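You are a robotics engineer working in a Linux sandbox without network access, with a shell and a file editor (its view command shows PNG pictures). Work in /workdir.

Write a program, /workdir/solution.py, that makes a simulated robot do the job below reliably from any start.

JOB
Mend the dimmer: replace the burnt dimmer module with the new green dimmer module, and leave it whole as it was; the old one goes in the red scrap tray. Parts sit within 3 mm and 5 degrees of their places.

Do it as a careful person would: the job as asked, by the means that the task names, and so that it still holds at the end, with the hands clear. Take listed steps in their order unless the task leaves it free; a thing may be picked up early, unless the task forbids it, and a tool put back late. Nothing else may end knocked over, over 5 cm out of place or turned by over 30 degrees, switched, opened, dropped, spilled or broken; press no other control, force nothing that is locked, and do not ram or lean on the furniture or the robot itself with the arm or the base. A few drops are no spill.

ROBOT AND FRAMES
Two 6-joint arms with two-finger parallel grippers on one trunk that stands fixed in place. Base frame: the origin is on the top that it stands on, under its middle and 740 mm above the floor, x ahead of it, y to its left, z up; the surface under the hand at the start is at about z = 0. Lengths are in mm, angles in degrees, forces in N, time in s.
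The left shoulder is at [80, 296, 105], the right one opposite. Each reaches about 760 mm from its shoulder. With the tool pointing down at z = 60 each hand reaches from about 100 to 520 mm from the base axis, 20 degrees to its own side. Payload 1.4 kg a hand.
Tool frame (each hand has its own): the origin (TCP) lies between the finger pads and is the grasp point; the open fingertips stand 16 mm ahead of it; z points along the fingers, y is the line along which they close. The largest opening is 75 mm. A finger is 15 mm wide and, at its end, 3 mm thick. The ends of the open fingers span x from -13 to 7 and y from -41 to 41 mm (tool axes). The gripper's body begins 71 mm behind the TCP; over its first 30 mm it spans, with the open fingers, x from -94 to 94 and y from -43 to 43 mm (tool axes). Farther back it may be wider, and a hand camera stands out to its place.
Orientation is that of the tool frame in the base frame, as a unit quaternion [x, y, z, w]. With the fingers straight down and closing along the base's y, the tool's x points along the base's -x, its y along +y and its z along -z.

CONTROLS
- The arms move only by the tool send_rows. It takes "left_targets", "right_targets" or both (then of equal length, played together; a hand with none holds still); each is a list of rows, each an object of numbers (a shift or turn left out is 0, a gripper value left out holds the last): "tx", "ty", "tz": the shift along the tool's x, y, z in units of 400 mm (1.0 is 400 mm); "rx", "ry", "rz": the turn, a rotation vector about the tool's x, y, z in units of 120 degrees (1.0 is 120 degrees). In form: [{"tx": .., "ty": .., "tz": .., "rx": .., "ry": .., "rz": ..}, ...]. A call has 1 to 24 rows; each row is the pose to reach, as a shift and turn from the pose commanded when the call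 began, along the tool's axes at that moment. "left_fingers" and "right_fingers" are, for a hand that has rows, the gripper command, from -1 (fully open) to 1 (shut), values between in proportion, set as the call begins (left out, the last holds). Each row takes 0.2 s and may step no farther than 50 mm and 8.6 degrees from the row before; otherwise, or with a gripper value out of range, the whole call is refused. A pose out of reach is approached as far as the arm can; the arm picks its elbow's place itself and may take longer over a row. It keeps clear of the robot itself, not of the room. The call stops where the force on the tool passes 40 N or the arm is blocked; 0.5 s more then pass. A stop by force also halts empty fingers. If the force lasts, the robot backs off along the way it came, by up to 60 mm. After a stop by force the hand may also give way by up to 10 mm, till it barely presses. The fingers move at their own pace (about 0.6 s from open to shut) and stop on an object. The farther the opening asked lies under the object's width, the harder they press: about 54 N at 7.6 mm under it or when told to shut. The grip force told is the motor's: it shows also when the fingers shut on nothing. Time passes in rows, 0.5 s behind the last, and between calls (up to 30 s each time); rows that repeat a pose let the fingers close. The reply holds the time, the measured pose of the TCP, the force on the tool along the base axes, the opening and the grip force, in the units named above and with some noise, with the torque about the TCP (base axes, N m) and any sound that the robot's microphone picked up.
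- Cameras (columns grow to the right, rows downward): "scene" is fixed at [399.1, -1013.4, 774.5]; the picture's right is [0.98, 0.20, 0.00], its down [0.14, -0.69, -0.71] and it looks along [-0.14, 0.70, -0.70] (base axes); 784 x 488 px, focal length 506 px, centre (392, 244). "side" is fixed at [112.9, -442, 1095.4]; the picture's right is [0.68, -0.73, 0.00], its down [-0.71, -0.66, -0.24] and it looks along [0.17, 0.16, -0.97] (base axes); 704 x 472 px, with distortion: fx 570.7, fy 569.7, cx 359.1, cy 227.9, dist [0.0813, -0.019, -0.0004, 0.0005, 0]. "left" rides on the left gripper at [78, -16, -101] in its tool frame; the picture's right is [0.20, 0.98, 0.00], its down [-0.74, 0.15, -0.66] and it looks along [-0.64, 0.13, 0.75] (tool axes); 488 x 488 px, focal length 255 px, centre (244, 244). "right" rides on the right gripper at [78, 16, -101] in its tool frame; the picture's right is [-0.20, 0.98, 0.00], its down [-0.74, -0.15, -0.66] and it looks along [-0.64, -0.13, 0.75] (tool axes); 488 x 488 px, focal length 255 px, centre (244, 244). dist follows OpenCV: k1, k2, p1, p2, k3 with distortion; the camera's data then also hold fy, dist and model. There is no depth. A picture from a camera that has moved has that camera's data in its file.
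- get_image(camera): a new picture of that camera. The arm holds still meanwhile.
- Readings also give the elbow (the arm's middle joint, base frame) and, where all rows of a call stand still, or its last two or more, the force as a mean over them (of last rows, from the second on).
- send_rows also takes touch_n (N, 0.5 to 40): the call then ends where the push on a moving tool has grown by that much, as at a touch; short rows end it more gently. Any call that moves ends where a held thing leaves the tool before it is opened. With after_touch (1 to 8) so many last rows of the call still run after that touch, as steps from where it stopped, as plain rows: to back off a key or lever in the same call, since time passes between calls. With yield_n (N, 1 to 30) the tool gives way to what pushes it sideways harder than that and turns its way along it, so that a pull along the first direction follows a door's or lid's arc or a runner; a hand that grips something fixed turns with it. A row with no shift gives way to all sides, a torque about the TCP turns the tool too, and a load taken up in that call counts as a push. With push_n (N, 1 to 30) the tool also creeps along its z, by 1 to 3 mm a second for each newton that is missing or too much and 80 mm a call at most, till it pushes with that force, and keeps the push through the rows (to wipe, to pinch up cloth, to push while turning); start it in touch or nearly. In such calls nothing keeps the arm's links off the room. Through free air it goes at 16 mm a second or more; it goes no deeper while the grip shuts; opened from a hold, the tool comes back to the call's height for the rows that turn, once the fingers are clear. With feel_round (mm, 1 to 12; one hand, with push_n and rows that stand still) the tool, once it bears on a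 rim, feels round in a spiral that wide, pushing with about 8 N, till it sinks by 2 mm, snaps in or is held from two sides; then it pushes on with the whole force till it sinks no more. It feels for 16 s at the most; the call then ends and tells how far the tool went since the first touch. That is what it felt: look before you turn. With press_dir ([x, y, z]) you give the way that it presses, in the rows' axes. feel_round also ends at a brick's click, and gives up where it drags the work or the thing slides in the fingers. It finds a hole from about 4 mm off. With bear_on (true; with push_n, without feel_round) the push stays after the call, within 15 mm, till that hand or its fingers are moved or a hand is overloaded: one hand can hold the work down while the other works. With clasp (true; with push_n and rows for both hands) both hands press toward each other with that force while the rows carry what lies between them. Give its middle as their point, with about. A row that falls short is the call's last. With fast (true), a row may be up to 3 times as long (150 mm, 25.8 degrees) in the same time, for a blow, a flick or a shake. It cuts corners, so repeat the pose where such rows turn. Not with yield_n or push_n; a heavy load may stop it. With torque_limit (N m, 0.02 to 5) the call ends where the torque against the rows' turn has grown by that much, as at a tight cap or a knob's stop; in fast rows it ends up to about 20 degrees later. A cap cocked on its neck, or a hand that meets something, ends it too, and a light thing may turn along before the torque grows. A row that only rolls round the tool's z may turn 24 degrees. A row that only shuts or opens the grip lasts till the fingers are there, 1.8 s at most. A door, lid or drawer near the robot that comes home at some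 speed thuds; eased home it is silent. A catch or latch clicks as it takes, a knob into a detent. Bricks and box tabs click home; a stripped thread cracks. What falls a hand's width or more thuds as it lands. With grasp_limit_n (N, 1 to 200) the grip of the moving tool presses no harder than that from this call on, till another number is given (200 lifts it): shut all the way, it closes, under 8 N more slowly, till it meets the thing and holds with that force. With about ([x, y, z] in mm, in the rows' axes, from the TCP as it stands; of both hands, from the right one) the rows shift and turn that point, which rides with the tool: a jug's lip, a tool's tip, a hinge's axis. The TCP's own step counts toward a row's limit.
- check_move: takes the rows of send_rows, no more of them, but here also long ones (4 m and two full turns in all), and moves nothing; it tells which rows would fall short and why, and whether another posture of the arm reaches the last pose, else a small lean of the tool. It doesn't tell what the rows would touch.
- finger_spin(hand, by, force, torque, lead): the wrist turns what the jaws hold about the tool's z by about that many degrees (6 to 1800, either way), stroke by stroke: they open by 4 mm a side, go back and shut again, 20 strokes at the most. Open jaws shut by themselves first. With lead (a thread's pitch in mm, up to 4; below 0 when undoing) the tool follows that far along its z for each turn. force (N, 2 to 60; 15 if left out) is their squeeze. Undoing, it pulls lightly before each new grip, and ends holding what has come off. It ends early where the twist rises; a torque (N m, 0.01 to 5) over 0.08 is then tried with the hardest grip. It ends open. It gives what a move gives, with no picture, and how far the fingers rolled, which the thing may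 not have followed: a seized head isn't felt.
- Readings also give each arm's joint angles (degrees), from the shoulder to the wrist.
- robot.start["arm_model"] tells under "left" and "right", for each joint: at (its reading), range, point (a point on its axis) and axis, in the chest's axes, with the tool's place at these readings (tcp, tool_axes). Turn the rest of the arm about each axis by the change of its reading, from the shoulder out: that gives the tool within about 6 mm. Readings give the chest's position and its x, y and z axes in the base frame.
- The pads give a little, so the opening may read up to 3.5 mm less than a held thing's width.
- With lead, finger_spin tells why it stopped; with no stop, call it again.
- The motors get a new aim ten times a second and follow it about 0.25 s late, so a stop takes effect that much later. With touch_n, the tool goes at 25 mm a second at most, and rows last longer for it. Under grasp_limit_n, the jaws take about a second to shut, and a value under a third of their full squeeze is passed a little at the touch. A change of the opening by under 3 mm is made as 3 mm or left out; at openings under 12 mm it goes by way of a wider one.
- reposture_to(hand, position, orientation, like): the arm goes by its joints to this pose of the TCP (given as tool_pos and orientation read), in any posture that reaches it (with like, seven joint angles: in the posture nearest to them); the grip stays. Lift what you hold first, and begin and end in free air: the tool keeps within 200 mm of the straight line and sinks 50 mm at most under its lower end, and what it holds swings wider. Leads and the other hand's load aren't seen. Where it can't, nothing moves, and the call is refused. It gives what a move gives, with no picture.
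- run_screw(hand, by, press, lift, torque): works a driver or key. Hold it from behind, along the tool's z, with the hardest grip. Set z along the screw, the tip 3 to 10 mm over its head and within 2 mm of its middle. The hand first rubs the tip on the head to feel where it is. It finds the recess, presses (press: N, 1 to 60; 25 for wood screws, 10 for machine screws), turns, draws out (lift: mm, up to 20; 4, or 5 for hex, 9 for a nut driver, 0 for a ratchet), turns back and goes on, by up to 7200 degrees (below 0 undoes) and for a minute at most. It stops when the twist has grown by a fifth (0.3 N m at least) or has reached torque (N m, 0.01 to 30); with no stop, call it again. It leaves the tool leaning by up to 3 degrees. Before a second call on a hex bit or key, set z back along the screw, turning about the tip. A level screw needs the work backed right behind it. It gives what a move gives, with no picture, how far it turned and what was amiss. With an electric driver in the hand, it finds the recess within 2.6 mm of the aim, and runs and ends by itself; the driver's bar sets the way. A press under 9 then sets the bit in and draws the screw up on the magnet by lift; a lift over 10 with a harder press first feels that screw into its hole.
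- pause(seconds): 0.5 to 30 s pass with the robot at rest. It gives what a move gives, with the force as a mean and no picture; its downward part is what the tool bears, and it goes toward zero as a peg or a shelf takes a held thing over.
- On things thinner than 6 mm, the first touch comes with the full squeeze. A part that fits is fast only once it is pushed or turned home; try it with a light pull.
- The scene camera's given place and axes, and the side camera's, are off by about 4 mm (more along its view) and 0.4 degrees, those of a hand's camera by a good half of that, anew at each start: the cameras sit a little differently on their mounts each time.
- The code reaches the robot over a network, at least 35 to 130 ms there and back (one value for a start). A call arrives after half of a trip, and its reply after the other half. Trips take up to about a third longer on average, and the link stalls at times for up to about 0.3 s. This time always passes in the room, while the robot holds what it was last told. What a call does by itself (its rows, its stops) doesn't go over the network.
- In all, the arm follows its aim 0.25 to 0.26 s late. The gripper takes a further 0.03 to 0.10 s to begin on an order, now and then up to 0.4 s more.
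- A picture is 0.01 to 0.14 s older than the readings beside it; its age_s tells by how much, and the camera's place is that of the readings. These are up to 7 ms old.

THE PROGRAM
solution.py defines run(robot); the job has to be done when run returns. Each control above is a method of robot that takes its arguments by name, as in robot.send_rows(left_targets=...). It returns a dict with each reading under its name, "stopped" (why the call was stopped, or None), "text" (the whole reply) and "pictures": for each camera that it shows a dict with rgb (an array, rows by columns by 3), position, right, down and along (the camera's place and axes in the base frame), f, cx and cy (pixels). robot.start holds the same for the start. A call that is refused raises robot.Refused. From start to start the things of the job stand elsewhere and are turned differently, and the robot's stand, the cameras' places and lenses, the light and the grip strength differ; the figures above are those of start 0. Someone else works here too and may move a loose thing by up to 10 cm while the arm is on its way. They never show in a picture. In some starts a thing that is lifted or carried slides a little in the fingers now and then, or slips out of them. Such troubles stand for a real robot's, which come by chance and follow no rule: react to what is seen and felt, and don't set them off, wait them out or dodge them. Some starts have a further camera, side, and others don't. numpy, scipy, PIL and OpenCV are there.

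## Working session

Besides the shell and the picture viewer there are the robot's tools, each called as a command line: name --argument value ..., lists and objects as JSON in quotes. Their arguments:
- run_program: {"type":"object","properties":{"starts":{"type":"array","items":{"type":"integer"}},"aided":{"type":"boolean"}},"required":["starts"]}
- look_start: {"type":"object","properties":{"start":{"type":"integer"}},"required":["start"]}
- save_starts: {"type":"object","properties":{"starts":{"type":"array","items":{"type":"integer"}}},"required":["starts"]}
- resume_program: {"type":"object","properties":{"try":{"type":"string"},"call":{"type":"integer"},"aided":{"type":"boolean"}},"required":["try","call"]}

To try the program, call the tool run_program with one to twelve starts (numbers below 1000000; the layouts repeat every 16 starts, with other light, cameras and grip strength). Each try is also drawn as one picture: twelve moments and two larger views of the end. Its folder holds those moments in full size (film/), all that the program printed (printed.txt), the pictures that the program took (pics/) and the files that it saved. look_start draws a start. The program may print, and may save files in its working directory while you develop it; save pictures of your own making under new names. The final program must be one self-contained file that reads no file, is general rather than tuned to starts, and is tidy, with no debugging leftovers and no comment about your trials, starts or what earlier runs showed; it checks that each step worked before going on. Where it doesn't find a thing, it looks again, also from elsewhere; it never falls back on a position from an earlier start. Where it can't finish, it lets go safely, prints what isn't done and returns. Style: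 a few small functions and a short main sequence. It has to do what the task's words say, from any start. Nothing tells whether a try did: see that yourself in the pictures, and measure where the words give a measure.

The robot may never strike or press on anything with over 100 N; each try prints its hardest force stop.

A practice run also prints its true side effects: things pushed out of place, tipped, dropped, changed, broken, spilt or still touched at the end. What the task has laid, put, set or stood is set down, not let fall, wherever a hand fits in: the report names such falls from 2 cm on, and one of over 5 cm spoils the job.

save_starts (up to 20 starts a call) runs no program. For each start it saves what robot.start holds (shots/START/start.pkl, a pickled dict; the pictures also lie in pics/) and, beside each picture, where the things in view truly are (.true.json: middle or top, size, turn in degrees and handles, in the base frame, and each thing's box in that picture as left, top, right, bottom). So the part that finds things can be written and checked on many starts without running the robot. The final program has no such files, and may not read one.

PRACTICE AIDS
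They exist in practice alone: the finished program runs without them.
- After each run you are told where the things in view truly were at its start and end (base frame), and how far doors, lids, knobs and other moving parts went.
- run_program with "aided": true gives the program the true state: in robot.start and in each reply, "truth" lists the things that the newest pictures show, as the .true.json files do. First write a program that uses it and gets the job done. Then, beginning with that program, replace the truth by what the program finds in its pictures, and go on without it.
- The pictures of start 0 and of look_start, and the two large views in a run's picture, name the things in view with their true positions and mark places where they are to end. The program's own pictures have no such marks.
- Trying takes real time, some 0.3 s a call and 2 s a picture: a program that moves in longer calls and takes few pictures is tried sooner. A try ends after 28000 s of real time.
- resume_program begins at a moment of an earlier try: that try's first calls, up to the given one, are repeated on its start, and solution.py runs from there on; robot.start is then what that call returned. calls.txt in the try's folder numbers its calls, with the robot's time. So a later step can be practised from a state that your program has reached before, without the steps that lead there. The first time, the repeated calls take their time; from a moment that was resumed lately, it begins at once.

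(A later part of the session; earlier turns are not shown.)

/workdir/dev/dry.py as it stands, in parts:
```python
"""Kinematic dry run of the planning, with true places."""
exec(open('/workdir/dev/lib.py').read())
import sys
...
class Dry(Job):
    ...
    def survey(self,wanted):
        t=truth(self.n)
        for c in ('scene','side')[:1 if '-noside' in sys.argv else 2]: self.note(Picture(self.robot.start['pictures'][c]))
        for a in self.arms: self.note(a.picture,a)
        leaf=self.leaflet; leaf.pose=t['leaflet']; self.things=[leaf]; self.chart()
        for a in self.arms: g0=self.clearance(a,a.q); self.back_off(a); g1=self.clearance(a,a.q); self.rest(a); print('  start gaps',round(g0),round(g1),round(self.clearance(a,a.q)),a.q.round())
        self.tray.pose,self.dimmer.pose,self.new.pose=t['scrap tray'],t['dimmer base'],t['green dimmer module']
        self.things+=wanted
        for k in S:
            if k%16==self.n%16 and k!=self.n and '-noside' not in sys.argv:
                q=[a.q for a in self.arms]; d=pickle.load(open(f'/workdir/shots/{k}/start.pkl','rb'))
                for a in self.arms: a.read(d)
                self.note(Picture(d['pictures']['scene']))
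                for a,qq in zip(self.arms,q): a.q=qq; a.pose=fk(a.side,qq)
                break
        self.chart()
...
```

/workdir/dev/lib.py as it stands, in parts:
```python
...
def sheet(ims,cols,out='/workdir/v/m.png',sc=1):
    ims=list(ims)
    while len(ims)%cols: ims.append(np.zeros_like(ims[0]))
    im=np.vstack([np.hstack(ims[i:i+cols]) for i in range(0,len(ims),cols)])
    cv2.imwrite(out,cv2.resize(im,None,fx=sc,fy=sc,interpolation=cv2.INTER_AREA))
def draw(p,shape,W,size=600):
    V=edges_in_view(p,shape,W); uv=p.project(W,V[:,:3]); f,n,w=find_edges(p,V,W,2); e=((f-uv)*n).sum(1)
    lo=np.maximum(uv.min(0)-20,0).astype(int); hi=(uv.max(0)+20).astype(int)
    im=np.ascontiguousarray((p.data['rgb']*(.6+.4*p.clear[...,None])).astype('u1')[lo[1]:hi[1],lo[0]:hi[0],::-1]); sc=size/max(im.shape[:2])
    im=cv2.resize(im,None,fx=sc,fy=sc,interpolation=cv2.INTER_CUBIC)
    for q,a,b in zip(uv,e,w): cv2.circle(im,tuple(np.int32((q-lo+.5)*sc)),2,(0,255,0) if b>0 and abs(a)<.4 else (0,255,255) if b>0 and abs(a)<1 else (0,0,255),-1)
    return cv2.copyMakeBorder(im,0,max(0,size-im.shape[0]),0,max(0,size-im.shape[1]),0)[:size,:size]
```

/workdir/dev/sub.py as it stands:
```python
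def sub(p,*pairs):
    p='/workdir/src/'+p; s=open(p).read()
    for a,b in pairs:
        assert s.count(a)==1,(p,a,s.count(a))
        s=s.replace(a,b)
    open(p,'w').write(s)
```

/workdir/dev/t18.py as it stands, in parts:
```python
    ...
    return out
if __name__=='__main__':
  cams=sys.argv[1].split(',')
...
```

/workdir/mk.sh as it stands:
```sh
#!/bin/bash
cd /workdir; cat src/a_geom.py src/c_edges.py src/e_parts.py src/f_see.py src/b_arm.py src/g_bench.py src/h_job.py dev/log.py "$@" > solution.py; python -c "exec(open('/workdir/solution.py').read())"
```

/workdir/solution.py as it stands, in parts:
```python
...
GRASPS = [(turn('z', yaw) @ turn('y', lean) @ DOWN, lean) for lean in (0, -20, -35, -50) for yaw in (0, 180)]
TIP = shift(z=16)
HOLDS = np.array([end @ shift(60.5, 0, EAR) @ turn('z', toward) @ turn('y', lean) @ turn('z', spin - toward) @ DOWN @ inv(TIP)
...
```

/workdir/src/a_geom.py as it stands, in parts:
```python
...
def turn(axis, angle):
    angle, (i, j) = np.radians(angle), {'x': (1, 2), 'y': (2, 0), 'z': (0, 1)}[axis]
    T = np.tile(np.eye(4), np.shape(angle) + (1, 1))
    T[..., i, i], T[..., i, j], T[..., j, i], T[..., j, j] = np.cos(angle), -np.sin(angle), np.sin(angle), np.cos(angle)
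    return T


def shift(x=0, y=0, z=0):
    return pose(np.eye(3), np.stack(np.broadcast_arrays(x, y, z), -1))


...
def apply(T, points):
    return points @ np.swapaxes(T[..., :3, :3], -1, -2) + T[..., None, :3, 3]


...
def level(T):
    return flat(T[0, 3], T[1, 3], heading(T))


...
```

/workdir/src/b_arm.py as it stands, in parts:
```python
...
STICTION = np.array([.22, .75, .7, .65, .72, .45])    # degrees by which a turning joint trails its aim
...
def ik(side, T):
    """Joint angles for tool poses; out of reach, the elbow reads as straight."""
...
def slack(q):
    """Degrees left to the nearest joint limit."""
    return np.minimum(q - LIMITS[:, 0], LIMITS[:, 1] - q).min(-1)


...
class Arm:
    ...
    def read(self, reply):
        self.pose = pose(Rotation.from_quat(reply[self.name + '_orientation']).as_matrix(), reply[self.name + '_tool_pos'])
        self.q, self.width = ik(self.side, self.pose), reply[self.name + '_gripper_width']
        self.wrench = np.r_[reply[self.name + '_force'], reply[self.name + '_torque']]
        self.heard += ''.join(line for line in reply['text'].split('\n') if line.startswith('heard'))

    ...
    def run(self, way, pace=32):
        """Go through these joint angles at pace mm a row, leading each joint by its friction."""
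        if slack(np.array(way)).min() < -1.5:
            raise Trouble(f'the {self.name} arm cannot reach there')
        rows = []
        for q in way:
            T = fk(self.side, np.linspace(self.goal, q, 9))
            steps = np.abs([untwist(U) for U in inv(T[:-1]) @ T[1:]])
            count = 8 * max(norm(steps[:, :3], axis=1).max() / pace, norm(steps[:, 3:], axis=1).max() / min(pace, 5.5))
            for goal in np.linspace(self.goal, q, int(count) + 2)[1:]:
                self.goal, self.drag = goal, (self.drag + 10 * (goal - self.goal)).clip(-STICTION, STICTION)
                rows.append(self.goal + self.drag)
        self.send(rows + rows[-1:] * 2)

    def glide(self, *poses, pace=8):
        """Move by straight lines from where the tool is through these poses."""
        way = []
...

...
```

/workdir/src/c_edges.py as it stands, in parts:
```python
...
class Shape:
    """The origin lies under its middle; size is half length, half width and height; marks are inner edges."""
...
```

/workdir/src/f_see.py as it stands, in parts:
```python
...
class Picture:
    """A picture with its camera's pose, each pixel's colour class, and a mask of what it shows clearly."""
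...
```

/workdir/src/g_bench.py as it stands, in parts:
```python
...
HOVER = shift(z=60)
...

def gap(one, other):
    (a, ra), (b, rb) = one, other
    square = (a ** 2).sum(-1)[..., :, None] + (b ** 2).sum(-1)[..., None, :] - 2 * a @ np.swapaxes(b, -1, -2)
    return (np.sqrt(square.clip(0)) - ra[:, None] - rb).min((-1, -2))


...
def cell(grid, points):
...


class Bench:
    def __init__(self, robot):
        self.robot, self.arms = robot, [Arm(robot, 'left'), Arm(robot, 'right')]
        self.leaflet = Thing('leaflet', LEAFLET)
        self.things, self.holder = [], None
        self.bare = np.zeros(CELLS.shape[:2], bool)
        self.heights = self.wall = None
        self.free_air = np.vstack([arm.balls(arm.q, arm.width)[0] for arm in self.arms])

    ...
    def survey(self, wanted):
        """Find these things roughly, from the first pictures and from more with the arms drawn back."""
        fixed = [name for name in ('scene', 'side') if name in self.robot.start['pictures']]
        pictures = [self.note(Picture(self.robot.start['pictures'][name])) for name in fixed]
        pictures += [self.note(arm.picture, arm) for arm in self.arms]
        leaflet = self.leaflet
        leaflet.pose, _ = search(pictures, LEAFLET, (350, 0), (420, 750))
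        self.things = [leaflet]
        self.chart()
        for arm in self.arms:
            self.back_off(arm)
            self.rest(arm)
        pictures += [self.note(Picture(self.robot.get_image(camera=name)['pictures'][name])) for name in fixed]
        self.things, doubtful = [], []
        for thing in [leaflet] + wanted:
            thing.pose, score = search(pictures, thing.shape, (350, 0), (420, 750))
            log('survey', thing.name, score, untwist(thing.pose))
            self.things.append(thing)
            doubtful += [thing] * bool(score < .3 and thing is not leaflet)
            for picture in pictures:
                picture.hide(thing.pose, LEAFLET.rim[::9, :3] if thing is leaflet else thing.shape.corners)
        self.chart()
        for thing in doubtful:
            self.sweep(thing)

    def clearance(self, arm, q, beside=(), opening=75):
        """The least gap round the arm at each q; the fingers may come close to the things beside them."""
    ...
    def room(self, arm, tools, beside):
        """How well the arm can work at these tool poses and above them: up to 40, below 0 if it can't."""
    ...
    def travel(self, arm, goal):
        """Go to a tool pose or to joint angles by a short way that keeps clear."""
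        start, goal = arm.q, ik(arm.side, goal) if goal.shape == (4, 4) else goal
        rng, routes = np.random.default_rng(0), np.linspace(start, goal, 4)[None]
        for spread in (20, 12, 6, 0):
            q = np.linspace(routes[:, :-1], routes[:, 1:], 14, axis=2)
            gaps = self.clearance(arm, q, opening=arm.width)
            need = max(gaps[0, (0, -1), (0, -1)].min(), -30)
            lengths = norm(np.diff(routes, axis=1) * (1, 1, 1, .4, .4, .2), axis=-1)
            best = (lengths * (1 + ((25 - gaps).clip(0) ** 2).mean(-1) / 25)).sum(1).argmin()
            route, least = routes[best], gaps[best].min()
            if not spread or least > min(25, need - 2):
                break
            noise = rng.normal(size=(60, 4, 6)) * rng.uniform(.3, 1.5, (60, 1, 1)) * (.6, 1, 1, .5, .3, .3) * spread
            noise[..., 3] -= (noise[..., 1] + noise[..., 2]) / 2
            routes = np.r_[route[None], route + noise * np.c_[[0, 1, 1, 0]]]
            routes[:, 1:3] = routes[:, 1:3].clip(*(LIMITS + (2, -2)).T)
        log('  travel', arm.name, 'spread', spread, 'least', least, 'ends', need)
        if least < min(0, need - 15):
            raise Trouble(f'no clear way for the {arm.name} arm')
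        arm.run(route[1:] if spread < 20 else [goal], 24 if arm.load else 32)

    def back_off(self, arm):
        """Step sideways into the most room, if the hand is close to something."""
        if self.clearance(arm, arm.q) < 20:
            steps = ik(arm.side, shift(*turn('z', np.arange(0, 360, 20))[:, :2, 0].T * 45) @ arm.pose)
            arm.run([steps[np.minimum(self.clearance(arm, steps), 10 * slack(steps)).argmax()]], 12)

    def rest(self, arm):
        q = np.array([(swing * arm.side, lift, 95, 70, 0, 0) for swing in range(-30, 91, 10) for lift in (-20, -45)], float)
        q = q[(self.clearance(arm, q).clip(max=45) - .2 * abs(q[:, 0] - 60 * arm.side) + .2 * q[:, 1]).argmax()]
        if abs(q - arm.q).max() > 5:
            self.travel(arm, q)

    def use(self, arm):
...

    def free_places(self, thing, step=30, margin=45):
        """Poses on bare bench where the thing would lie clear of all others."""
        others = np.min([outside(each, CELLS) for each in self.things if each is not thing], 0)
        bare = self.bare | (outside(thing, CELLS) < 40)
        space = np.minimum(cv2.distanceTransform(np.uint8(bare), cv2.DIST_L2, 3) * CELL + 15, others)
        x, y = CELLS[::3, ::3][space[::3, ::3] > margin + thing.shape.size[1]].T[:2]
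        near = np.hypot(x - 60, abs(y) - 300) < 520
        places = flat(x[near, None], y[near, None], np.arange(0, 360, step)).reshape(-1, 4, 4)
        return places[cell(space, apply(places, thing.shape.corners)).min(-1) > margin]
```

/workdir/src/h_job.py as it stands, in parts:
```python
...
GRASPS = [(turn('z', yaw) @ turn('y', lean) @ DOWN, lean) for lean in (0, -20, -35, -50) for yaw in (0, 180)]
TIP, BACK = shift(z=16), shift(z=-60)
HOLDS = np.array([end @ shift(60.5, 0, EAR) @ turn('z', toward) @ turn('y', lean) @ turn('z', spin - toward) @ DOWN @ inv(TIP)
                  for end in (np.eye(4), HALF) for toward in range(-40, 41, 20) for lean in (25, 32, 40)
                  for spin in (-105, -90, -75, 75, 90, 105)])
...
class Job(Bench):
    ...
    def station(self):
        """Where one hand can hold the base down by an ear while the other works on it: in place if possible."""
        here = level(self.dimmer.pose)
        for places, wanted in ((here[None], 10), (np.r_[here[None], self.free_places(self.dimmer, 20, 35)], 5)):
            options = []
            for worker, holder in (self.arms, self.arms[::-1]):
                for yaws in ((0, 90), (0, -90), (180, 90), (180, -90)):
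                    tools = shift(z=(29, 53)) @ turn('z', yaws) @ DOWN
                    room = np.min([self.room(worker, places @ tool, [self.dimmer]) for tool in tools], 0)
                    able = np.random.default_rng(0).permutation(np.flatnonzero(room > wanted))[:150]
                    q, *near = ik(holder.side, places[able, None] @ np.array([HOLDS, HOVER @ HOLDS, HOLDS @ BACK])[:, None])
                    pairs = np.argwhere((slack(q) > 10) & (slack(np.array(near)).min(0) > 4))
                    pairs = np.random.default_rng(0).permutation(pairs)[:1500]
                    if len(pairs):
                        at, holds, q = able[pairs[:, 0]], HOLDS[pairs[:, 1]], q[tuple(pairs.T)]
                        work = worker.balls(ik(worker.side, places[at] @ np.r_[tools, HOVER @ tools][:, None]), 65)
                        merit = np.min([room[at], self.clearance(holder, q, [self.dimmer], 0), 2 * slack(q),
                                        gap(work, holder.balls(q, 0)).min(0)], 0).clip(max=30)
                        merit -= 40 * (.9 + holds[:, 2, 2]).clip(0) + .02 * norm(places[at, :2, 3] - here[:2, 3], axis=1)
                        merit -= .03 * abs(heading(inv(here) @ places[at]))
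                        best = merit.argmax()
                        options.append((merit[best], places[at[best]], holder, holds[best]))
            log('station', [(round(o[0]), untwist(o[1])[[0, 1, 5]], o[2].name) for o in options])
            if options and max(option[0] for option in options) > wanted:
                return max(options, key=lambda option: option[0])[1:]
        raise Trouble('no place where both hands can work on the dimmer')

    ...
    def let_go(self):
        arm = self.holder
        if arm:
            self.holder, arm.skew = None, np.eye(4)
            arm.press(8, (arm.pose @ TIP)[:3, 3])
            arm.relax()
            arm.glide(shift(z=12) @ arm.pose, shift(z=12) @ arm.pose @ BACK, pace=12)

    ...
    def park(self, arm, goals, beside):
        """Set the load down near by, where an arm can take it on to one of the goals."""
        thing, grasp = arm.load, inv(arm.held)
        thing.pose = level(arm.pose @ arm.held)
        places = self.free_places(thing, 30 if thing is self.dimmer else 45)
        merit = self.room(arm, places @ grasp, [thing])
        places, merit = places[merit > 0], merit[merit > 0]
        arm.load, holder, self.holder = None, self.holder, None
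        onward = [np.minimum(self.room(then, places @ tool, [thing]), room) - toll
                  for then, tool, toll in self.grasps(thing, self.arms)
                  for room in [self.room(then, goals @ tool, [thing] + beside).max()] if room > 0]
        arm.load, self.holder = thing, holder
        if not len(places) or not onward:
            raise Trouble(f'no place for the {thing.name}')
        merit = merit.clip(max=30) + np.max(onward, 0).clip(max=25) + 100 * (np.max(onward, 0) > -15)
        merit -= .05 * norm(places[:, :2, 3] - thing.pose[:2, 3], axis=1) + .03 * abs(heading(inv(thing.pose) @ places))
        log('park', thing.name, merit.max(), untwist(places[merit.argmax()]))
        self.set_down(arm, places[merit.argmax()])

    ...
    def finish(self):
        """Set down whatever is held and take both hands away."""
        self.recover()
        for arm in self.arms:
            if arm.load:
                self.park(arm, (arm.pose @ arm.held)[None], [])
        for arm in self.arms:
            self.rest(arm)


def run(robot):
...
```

View /workdir/v/m.png

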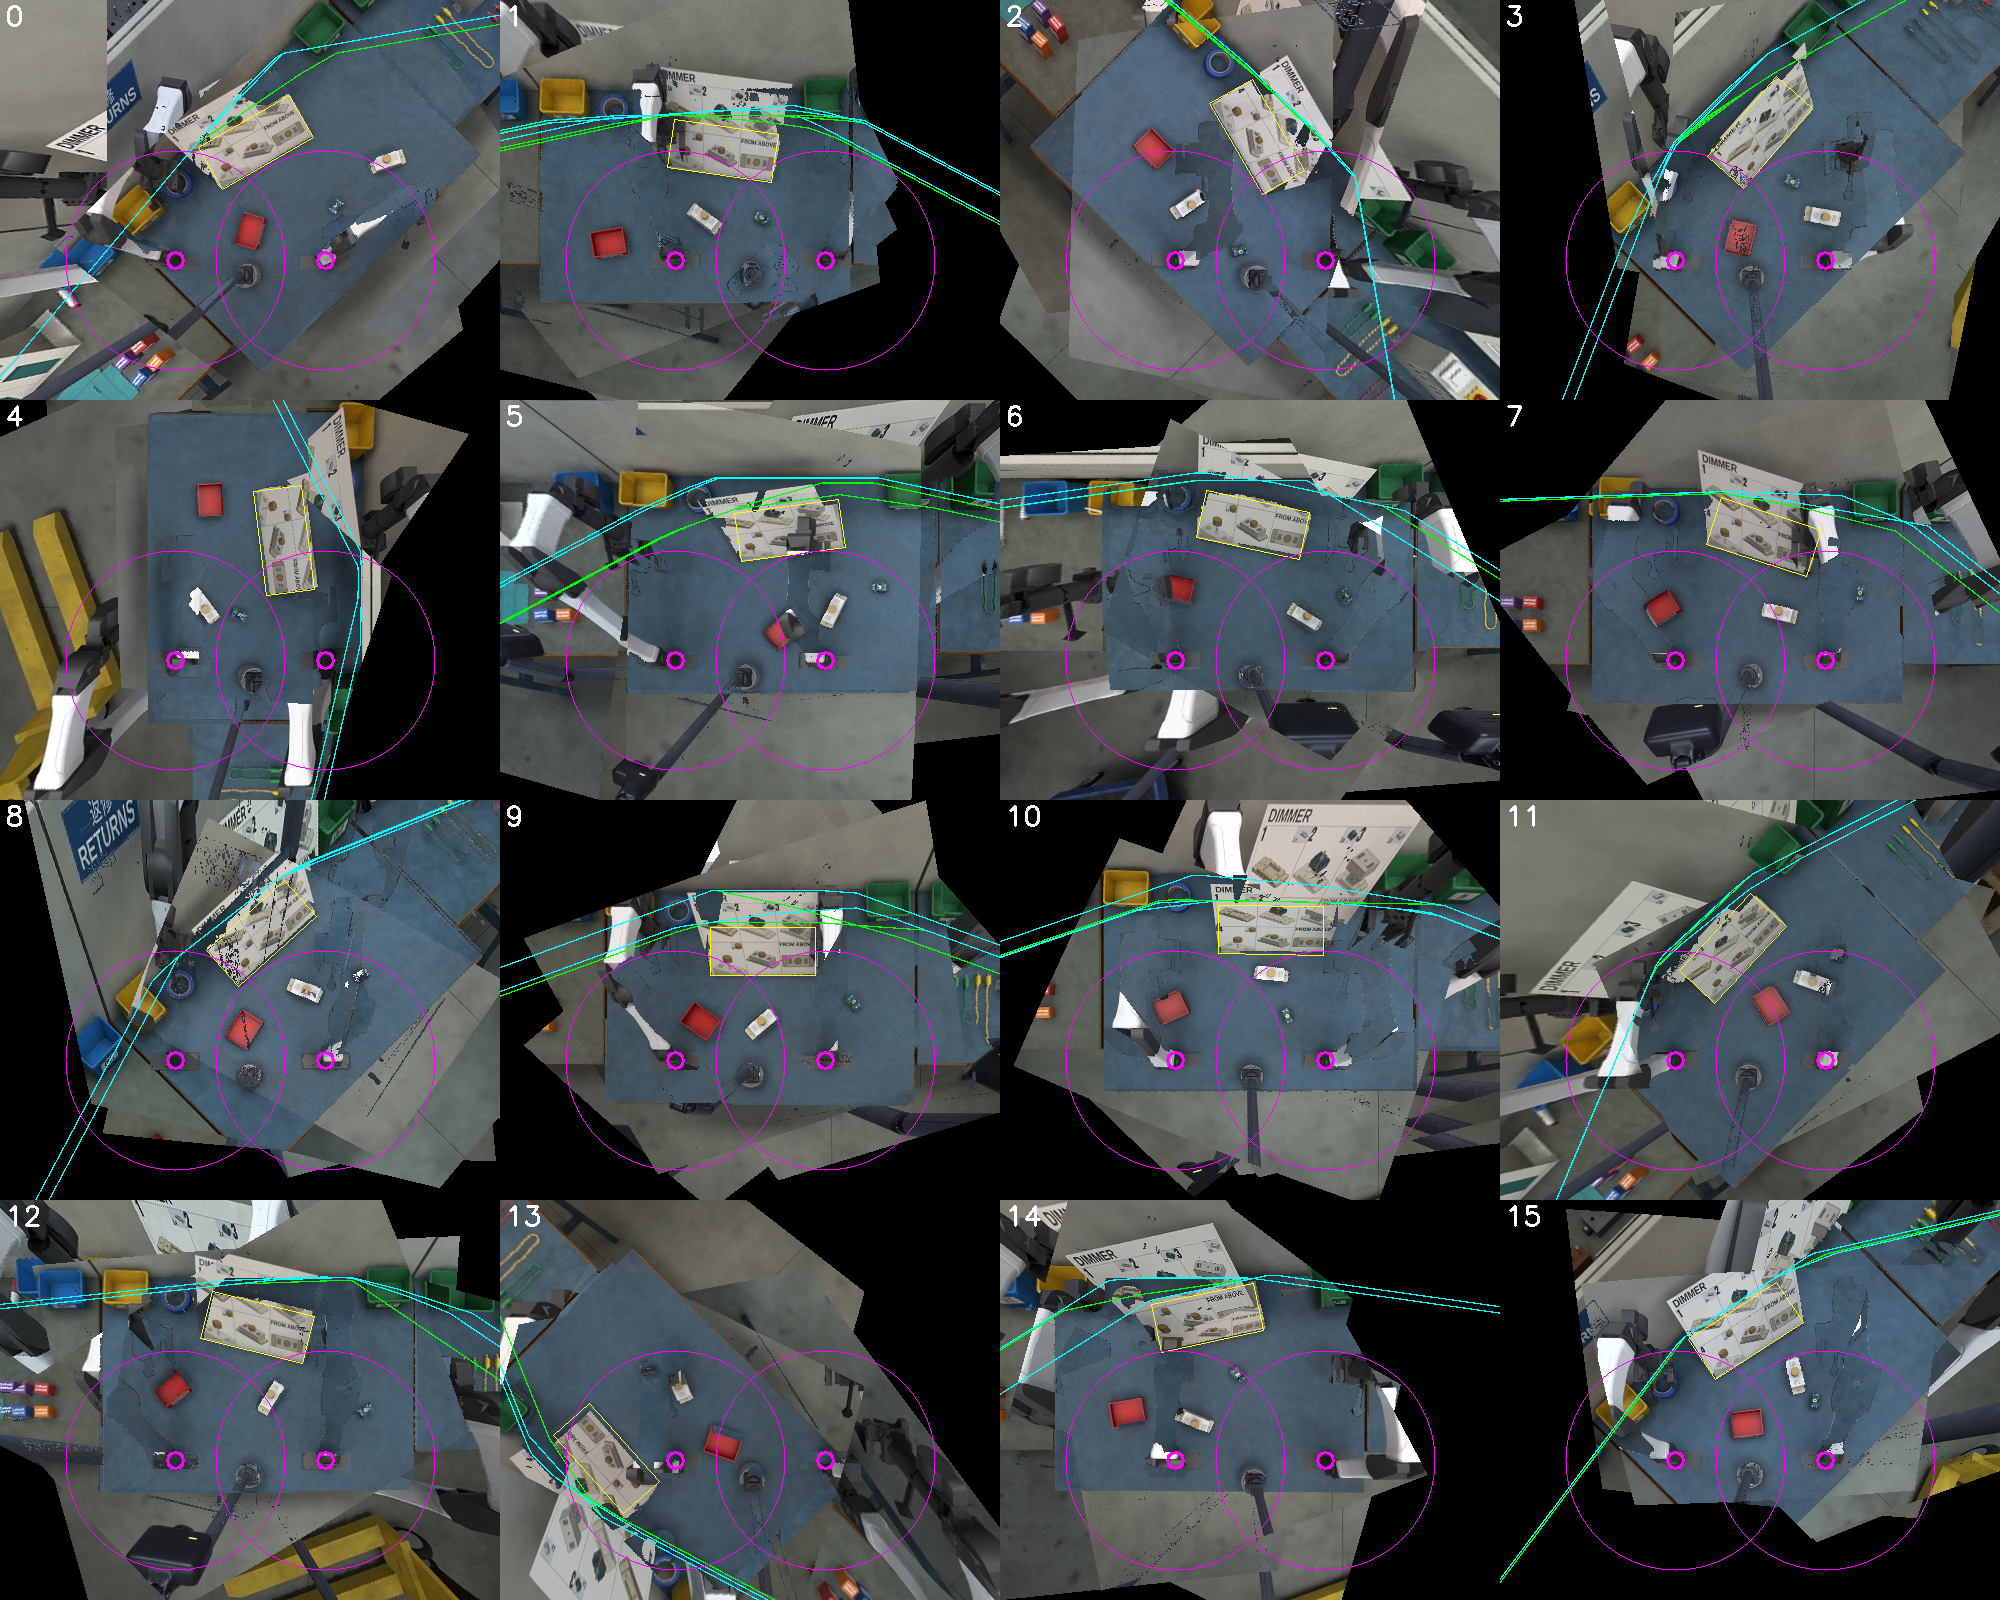

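```bash
cd /workdir; python - <<'E'
exec(open('dev/sub.py').read())
sub('b_arm.py',("""                self.goal, self.drag = goal, (self.drag + 10 * (goal - self.goal)).clip(-STICTION, STICTION)
                rows.append(self.goal + self.drag)
""","""                drag = (self.drag + 10 * (goal - self.goal)).clip(-STICTION, STICTION)
                rows += [self.goal + drag] * bool(pace > 8 and abs(drag - self.drag).sum() > 1) + [goal + drag]
                self.goal, self.drag = goal, drag
"""),("min(pace, 5.5))","min(pace / 2, 5.5))"))
E
cat > dev/pv.py <<'E'
"""pv.py run n n ... : draws saved fits"""
exec(open('/workdir/dev/lib.py').read())
def load(run,n):
    d=pickle.load(open(glob.glob(f'/workdir/runs/{run}*/p{n}.pkl')[0],'rb')); p=Picture(d['data']); p.pose=d['pose']
    p.clear=np.unpackbits(d['clear'])[:p.clear.size].reshape(p.clear.shape)
    sh=Shape(d['size'],d['colour'],d['solids'],[d['rim']],[d['marks']]); return p,sh,d['W']
if __name__=='__main__':
    ims=[]
    for n in sys.argv[2:]:
        p,sh,W=load(sys.argv[1],n)
        full=np.ascontiguousarray((p.data['rgb']*(.6+.4*p.clear[...,None])).astype('u1')[...,::-1]); cv2.putText(full,n,(5,25),0,.8,(255,255,255),2)
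        try: z=draw(p,sh,W,488)
        except Exception: z=0*full
        ims+=[full,z]
    sheet(ims,4)
E
python dev/pv.py 028_start12 4 6 9 13; python dev/dry.py -noside | grep -v "choose\|station\|park" | cut -c1-200
```

```text
== layout 0
  start gaps 14 36 43 [ 60. -45.  95.  70.  -0.   0.]
  start gaps 40 40 51 [-60. -20.  95.  70.  -0.   0.]
   HIT left [-25.  56. 189.] ['scrap', 'bring', 'let_go', 'glide', 'run'] [ 267.75 -214.4    76.22]
   HIT left [-22.  45. 151.] ['scrap', 'bring', 'use', 'rest', 'travel', 'run'] [144.28 445.97 336.87]
   rows 1336 sim s 267.2 cpu 4.1 least arm/post/leaflet [-24.86  42.53  36.17]
== layout 1
  start gaps -3 36 51 [ 60. -20.  95.  70.   0.  -0.]
  start gaps 21 21 51 [-60. -20.  95.  70.  -0.   0.]
trouble: no clear way for the right arm
trouble: no clear way for the right arm
trouble: no clear way for the right arm
trouble: no clear way for the right arm
trouble: no clear way for the right arm
not done: put the burnt module in the tray, fit the new module, fit the cover, fit the knob, put the dimmer back
   rows 702 sim s 140.4 cpu 3.1 least arm/post/leaflet [13.7  34.75 18.06]
== layout 2
  start gaps 66 66 51 [ 60. -20.  95.  70.   0.  -0.]
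   HIT right [455.  71. -30.] ['survey', 'back_off', 'run'] [ 409.9  -259.47  124.7 ]
  start gaps -50 -13 49 [  0. -20.  95.  70.   0.   0.]
   rows 1310 sim s 262.0 cpu 3.9 least arm/post/leaflet [ 15.45   8.72 -29.87]
== layout 3
  start gaps -18 11 51 [-10. -20.  95.  70.  -0.  -0.]
  start gaps 66 66 51 [-60. -20.  95.  70.  -0.   0.]
   rows 986 sim s 197.20000000000002 cpu 1.2 least arm/post/leaflet [ 8.8  54.08  2.91]
== layout 4
  start gaps 66 66 51 [ 60. -20.  95.  70.   0.  -0.]
  start gaps -12 12 13 [  0. -20.  95.  70.   0.   0.]
   rows 1277 sim s 255.4 cpu 2.3 least arm/post/leaflet [ 4.36 22.19 10.5 ]
== layout 5
  start gaps 34 34 51 [ 60. -20.  95.  70.   0.  -0.]
  start gaps 62 62 51 [-60. -20.  95.  70.  -0.   0.]
   rows 1219 sim s 243.8 cpu 3.8 least arm/post/leaflet [14.87 53.   49.3 ]
== layout 6
  start gaps 38 38 51 [ 60. -20.  95.  70.   0.  -0.]
  start gaps 27 27 51 [-60. -20.  95.  70.  -0.   0.]
   rows 1538 sim s 307.6 cpu 3.9 least arm/post/leaflet [14.12 51.55 31.35]
== layout 7
  start gaps 66 66 51 [ 60. -20.  95.  70.   0.  -0.]
   HIT right [441.  68.  -1.] ['survey', 'back_off', 'run'] [ 346.11 -204.51  121.7 ]
  start gaps -20 16 51 [-60. -20.  95.  70.  -0.   0.]
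trouble: no place for the cover
   HIT right [-10.  55.  69.] ['scrap', 'bring', 'take', 'take', 'use', 'rest', 'travel', 'run'] [ 186.31 -518.78  252.37]
   rows 1355 sim s 271.0 cpu 3.5 least arm/post/leaflet [-10.5   27.11  -0.72]
== layout 8
  start gaps -20 6 51 [-20. -20.  95.  70.  -0.   0.]
  start gaps 66 66 51 [-60. -20.  95.  70.  -0.   0.]
   rows 1379 sim s 275.8 cpu 3.8 least arm/post/leaflet [10.6  55.37  1.75]
== layout 9
  start gaps 30 30 51 [ 60. -20.  95.  70.   0.  -0.]
  start gaps -20 18 51 [-60. -20.  95.  70.  -0.   0.]
   rows 1440 sim s 288.0 cpu 4.1 least arm/post/leaflet [14.36 27.19  0.8 ]
== layout 10
  start gaps 66 66 51 [ 60. -20.  95.  70.   0.  -0.]
  start gaps 52 52 51 [-60. -20.  95.  70.  -0.   0.]
   rows 1717 sim s 343.40000000000003 cpu 4.9 least arm/post/leaflet [11.05 55.37 38.4 ]
== layout 11
   HIT left [456.  61. -14.] ['survey', 'back_off', 'run'] [271.23 330.33 128.2 ]
  start gaps -36 8 43 [ 30. -45.  95.  70.   0.  -0.]
  start gaps 46 46 51 [-60. -20.  95.  70.  -0.   0.]
trouble: no place for the cover
trouble: no place for the cover
trouble: no place for the cover
trouble: no place for the cover
trouble: no place for the cover
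not done: take the cover off, put the burnt module in the tray, fit the new module, fit the cover, fit the knob, put the dimmer backTraceback (most recent call last):
  File "/workdir/dev/dry.py", line 65, in <module>
    print('== layout',n); t0=time.time(); r=Fake(n); Job=mk; run(r); Job=Job0
                                                             ~~~^^^
  File "<string>", line 390, in run
  File "<string>", line 368, in finish
  File "<string>", line 218, in park
Trouble: no place for the cover
```

View /workdir/v/m.png

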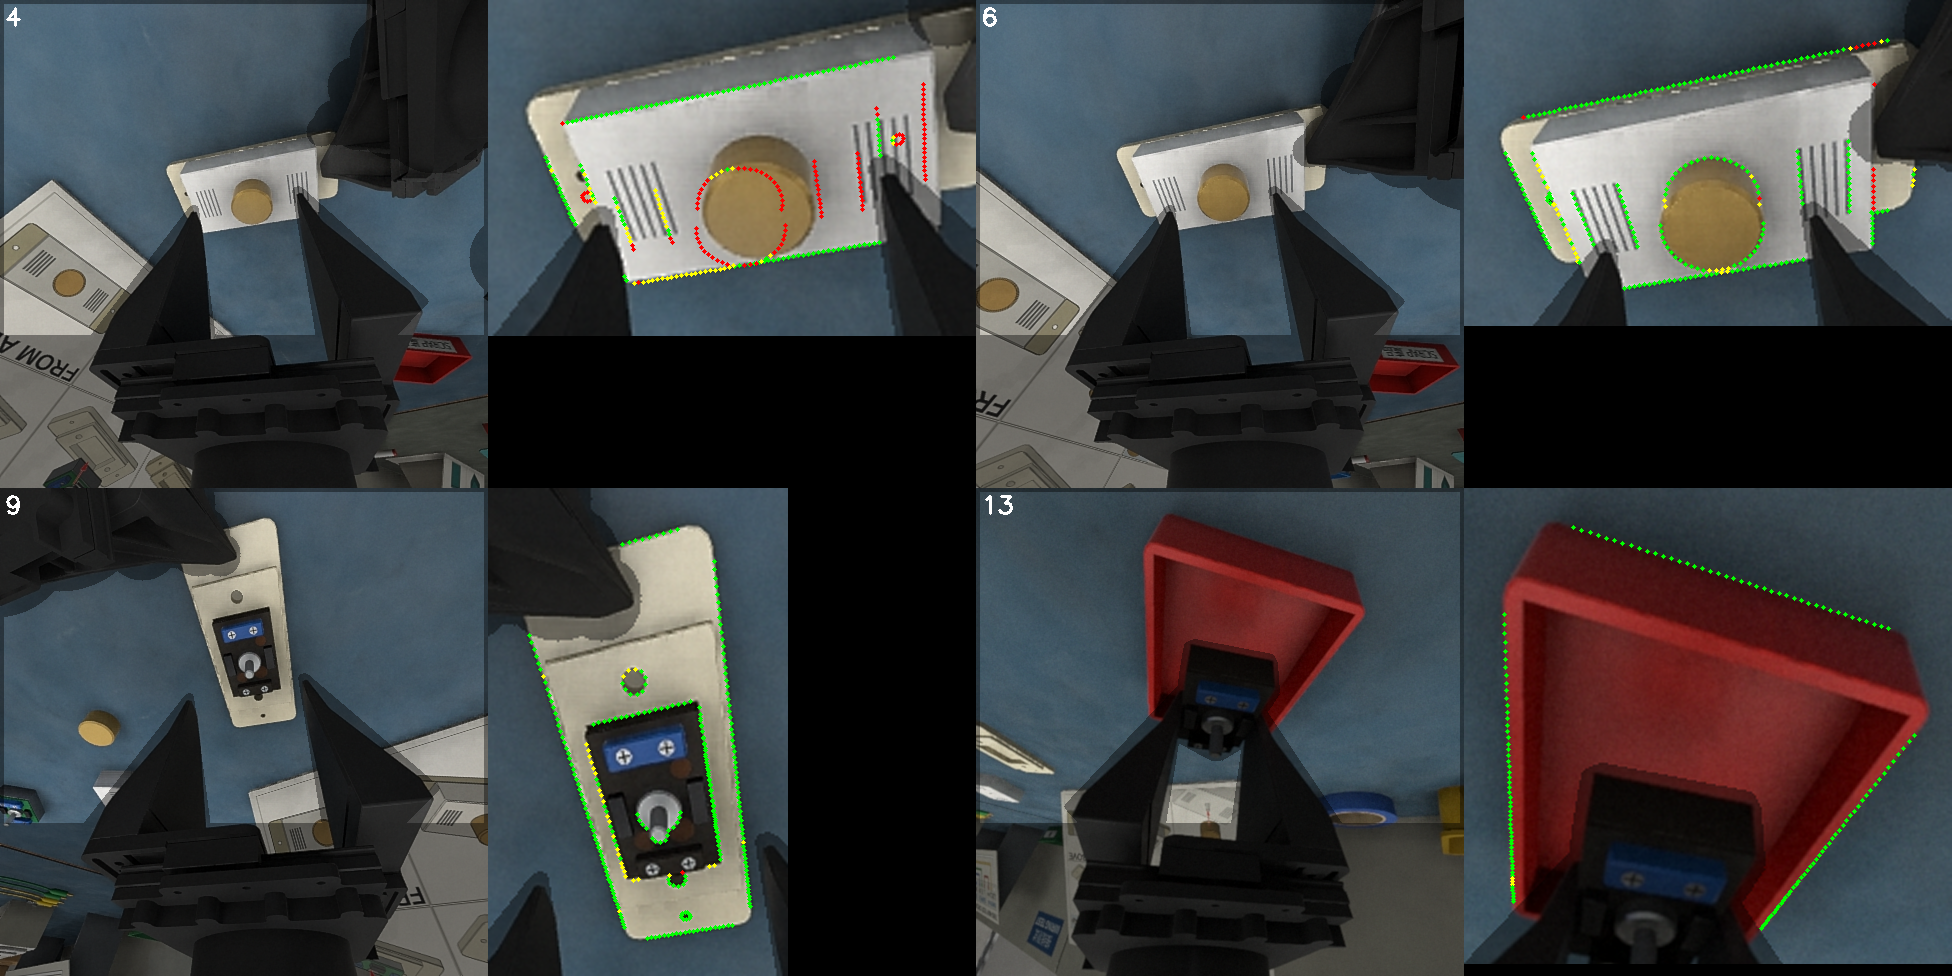

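```bash
cd /workdir; python - <<'E'
exec(open('dev/sub.py').read())
sub('g_bench.py',
("""        rng, routes = np.random.default_rng(0), np.linspace(start, goal, 4)[None]
        for spread in (20, 12, 6, 0):
""","""        routes = np.array([np.linspace(start, goal, 4), [start, tucked(start[0], -35), tucked(goal[0], -35), goal]])
        for spread in (20, 20, 12, 12, 6, 0):
"""),
("""            route, least = routes[best], gaps[best].min()
            if not spread or least > min(25, need - 2):
                break
            noise = rng.normal(size=(60, 4, 6)) * rng.uniform(.3, 1.5, (60, 1, 1))""",
"""            route, least = routes[best], gaps[best].min()
            if not spread or least > min(25, need - 2) and (best == 0 or len(routes) > 2):
                break
            noise = self.rng.normal(size=(60, 4, 6)) * self.rng.uniform(.3, 1.5, (60, 1, 1))"""),
("""            routes = np.r_[route[None], route + noise * np.c_[[0, 1, 1, 0]]]
""","""            routes = np.r_[route[None], (routes[:2].repeat(30, 0) if len(routes) == 2 else route) + noise * np.c_[[0, 1, 1, 0]]]
"""),
("arm.run(route[1:] if spread < 20 else [goal], 24","arm.run(route[1:], 24"),
("""        if self.clearance(arm, arm.q) < 20:
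            steps = ik(arm.side, shift(*turn('z', np.arange(0, 360, 20))[:, :2, 0].T * 45) @ arm.pose)
            arm.run([steps[np.minimum(self.clearance(arm, steps), 10 * slack(steps)).argmax()]], 12)
""","""        ways = turn('z', np.arange(0, 360, 20)[:, None]) @ turn('y', (0, -35, -70))
        for _ in range(4):
            steps = np.r_[[arm.q], ik(arm.side, shift(*30 * ways[..., :3, 0].reshape(-1, 3).T) @ arm.pose)]
            gaps = np.minimum(self.clearance(arm, steps, opening=arm.width), 10 * slack(steps))
            if gaps[0] > min(15, gaps.max() - 3):
                return
            arm.run([steps[gaps.argmax()]], 12)
"""),
('"""Step sideways into the most room, if the hand is close to something."""','"""Step into the most room while the arm is close to something."""'),
("""        q = np.array([(swing * arm.side, lift, 95, 70, 0, 0) for swing in range(-30, 91, 10) for lift in (-20, -45)], float)
""","""        q = np.array([tucked(swing * arm.side, lift) for swing in range(-30, 91, 10) for lift in (-20, -45)])
"""),
("""        if abs(q - arm.q).max() > 5:
""","""        if abs(q - arm.q).max() > 5:
            self.back_off(arm)
"""),
("""            self.back_off(arm)
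            self.rest(arm)
""","""            self.rest(arm)
"""),
("""def gap(one, other):""","""def tucked(swing, lift):
    return np.array([swing, lift, 95, 70, 0, 0.])


def gap(one, other):"""),
("self.things, self.holder = [], None","self.things, self.holder, self.rng = [], None, np.random.default_rng(0)"),
)
sub('h_job.py',("arm.glide(shift(z=12) @ arm.pose, shift(z=12) @ arm.pose @ BACK, pace=12)","arm.glide(shift(z=25) @ arm.pose)\n            self.back_off(arm)"),
("TIP, BACK = shift(z=16), shift(z=-60)","TIP = shift(z=16)"),
("""                    q, *near = ik(holder.side, places[able, None] @ np.array([HOLDS, HOVER @ HOLDS, HOLDS @ BACK])[:, None])
                    pairs = np.argwhere((slack(q) > 10) & (slack(np.array(near)).min(0) > 4))
                    pairs = np.random.default_rng(0).permutation(pairs)[:1500]
""","""                    q, above = ik(holder.side, places[able, None] @ np.array([HOLDS, HOVER @ HOLDS])[:, None])
                    pairs = self.rng.permutation(np.argwhere((slack(q) > 10) & (slack(above) > 4)))[:1500]
"""),
("able = np.random.default_rng(0).permutation(","able = self.rng.permutation("),
("""        places = self.free_places(thing, 30 if thing is self.dimmer else 45)
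        merit = self.room(arm, places @ grasp, [thing])
""","""        places, space = self.free_places(thing)
        merit = np.minimum(self.room(arm, places @ grasp, [thing]), space - 15)
"""),
("np.r_[here[None], self.free_places(self.dimmer, 20, 35)]","np.r_[here[None], free[space > 30]]"),
("""        here = level(self.dimmer.pose)
        for places""","""        here, (free, space) = level(self.dimmer.pose), self.free_places(self.dimmer)
        for places"""),
)
sub('g_bench.py',('''    def free_places(self, thing, step=30, margin=45):
        """Poses on bare bench where the thing would lie clear of all others."""''','''    def free_places(self, thing):
        """Poses on bare bench for the thing, and the space that it would have round it."""'''),
("space[::3, ::3] > margin + thing.shape.size[1]]","space[::3, ::3] > 15 + thing.shape.size[1]]"),
("np.arange(0, 360, step))","np.arange(0, 360, 30))"),
("return places[cell(space, apply(places, thing.shape.corners)).min(-1) > margin]","return places, cell(space, apply(places, thing.shape.corners)).min(-1)"))
p='dev/dry.py'; s=open(p).read()
s=s.replace("self.back_off(a); g1=self.clearance(a,a.q); self.rest(a); print('  start gaps',round(g0),round(g1),round(self.clearance(a,a.q)),a.q.round())","self.rest(a)")
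open(p,'w').write(s)
E
python dev/dry.py -noside | grep -v "choose\|station\|park" | cut -c1-200;  python dev/dry.py | grep -v "choose\|station" | cut -c1-200
```

```text
== layout 0
   rows 1290 sim s 258.0 cpu 4.3 least arm/post/leaflet [10.81 20.91 34.92]
== layout 1
   rows 1166 sim s 233.20000000000002 cpu 2.3 least arm/post/leaflet [13.7  37.72 21.55]
== layout 2
   HIT right [455.  71. -30.] ['survey', 'rest', 'back_off', 'run'] [ 402.4  -246.48  124.7 ]
   HIT right [464.  71.  -4.] ['survey', 'rest', 'back_off', 'run'] [ 398.13 -270.68  141.91]
   rows 1339 sim s 267.8 cpu 4.1 least arm/post/leaflet [ 15.16   6.09 -29.88]
== layout 3
   rows 1023 sim s 204.60000000000002 cpu 1.8 least arm/post/leaflet [ 8.8  54.08  2.86]
== layout 4
   rows 1316 sim s 263.2 cpu 4.1 least arm/post/leaflet [ 9.99 22.19 11.82]
== layout 5
   rows 1243 sim s 248.60000000000002 cpu 3.7 least arm/post/leaflet [11.1  31.97 49.3 ]
== layout 6
   rows 1507 sim s 301.40000000000003 cpu 4.6 least arm/post/leaflet [14.06 49.44 32.29]
== layout 7
   rows 1718 sim s 343.6 cpu 4.5 least arm/post/leaflet [14.16 38.38  1.91]
== layout 8
   rows 1415 sim s 283.0 cpu 4.2 least arm/post/leaflet [14.02 42.69  1.74]
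== layout 9
   rows 1535 sim s 307.0 cpu 5.6 least arm/post/leaflet [14.03 41.41  1.7 ]
== layout 10
   rows 1564 sim s 312.8 cpu 5.8 least arm/post/leaflet [ 8.76 42.98 38.4 ]
== layout 11
   HIT left [456.  62. -14.] ['survey', 'rest', 'back_off', 'run'] [282.72 320.68 128.2 ]
   rows 1340 sim s 268.0 cpu 2.3 least arm/post/leaflet [  5.37  47.62 -14.49]
== layout 12
   rows 1362 sim s 272.40000000000003 cpu 4.6 least arm/post/leaflet [14.27 46.33 35.55]
== layout 13
   rows 1303 sim s 260.6 cpu 4.1 least arm/post/leaflet [11.29 37.32 59.16]
== layout 14
   rows 1106 sim s 221.20000000000002 cpu 2.2 least arm/post/leaflet [14.94 37.16 49.64]
== layout 15
   rows 1647 sim s 329.40000000000003 cpu 4.0 least arm/post/leaflet [14.07 45.85 63.29]
== layout 0
    park knob 146.02 [ 420. -390.    0.   -0.   -0.  -90.]
    park cover 142.91 [ 330. -480.    0.    0.    0.  -60.]
   rows 1297 sim s 259.40000000000003 cpu 4.2 least arm/post/leaflet [10.7  47.62 34.92]
== layout 1
    park knob 145.65 [ 270.  360.    0.   -0.   -0. -120.]
    park cover 139.81 [ 360.  450.    0.   -0.   -0. -120.]
   rows 1175 sim s 235.0 cpu 2.4 least arm/post/leaflet [11.36 37.37 21.55]
== layout 2
   HIT right [455.  71. -30.] ['survey', 'rest', 'back_off', 'run'] [ 402.4  -246.48  124.7 ]
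   HIT right [464.  71.  -4.] ['survey', 'rest', 'back_off', 'run'] [ 398.13 -270.68  141.91]
    park knob 147.58 [ 420.  150.    0.   -0.   -0. -150.]
    park cover 145.88 [ 300.  390.    0.   -0.   -0. -120.]
   rows 1360 sim s 272.0 cpu 5.1 least arm/post/leaflet [ 13.29   6.09 -29.88]
== layout 3
    park knob 148.18 [ 360. -330.    0.   -0.   -0.  -90.]
    park cover 145.21 [ 330. -450.    0.   -0.   -0.  -90.]
   rows 1023 sim s 204.60000000000002 cpu 1.6 least arm/post/leaflet [ 8.8  54.08  2.86]
== layout 4
    park knob 145.96 [ 420.  270.    0.   -0.   -0. -120.]
    park cover 145.06 [ 390.  120.    0.   -0.   -0. -150.]
    park burnt module 124.95 [ 210.  300.    0.   -0.   -0. -150.]
   rows 1325 sim s 265.0 cpu 3.0 least arm/post/leaflet [ 9.01 21.68 11.82]
== layout 5
    park knob 146.92 [ 180. -420.    0.   -0.   -0.  -90.]
    park cover 144.35 [ 240. -510.    0.   -0.   -0. -120.]
   rows 1249 sim s 249.8 cpu 6.0 least arm/post/leaflet [ 5.81 44.1  58.17]
== layout 6
    park knob 147.5 [300. -90.   0.   0.   0. -60.]
    park cover 143.56 [ 180. -420.    0.    0.    0.  -60.]
    park burnt module 144.98 [180. -30.   0.   0.   0. -30.]
   rows 1554 sim s 310.8 cpu 6.3 least arm/post/leaflet [14.48 29.5  47.75]
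== layout 7
    park knob 144.98 [ 240. -270.    0.    0.    0.  -30.]
    park cover 138.57 [  30. -150.    0.    0.    0.  180.]
    park burnt module 145.61 [150.  30.   0.   0.   0. -30.]
   rows 1691 sim s 338.20000000000005 cpu 7.6 least arm/post/leaflet [ 8.22 22.88  1.91]
== layout 8
    park knob 147.5 [ 420. -240.    0.    0.    0.  -60.]
    park cover 144.67 [ 210. -390.    0.   -0.   -0.  -90.]
   rows 1359 sim s 271.8 cpu 4.0 least arm/post/leaflet [15.37 29.41  1.74]
== layout 9
    park knob 144.61 [ 210. -270.    0.    0.    0.  -30.]
    park cover 137.68 [  30. -150.    0.    0.    0.  180.]
   rows 1534 sim s 306.8 cpu 4.6 least arm/post/leaflet [ 8.22 28.08  1.7 ]
== layout 10
    park knob 145.61 [ 360.  150.    0.   -0.   -0. -120.]
    park cover 139.6 [ 450.  240.    0.   -0.   -0. -150.]
   rows 1418 sim s 283.6 cpu 4.9 least arm/post/leaflet [ 5.42 28.5  38.4 ]
== layout 11
   HIT left [456.  62. -14.] ['survey', 'rest', 'back_off', 'run'] [282.72 320.68 128.2 ]
    park knob 146.6 [ 360. -420.    0.    0.    0.  120.]
    park cover 145.88 [ 270. -510.    0.    0.    0.   90.]
   rows 1347 sim s 269.40000000000003 cpu 5.9 least arm/post/leaflet [ 14.82  35.86 -14.49]
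== layout 12
    park knob 146.75 [ 270. -240.    0.    0.    0.  -30.]
    park cover 142.32 [ 360. -330.    0.    0.    0.  -30.]
    park burnt module 147.97 [ 210. -150.    0.    0.    0.  -60.]
   rows 1279 sim s 255.8 cpu 3.2 least arm/post/leaflet [10.79 46.33 35.55]
== layout 13
    park knob 143.28 [270. 390.   0.   0.   0.  60.]
    park cover 139.7 [330. 510.   0.   0.   0.  30.]
   rows 1299 sim s 259.8 cpu 4.6 least arm/post/leaflet [ 9.67 36.   75.45]
== layout 14
    park knob 148.29 [ 330.  210.    0.   -0.   -0. -150.]
    park cover 144.61 [ 360.  330.    0.   -0.   -0. -150.]
   rows 1106 sim s 221.20000000000002 cpu 3.2 least arm/post/leaflet [14.94 37.16 49.64]
== layout 15
    park knob 144.94 [ 450. -330.    0.    0.    0.  -30.]
    park cover 143.48 [ 270. -360.    0.    0.    0.  -30.]
   rows 1284 sim s 256.8 cpu 4.6 least arm/post/leaflet [16.6  46.46 63.29]
```

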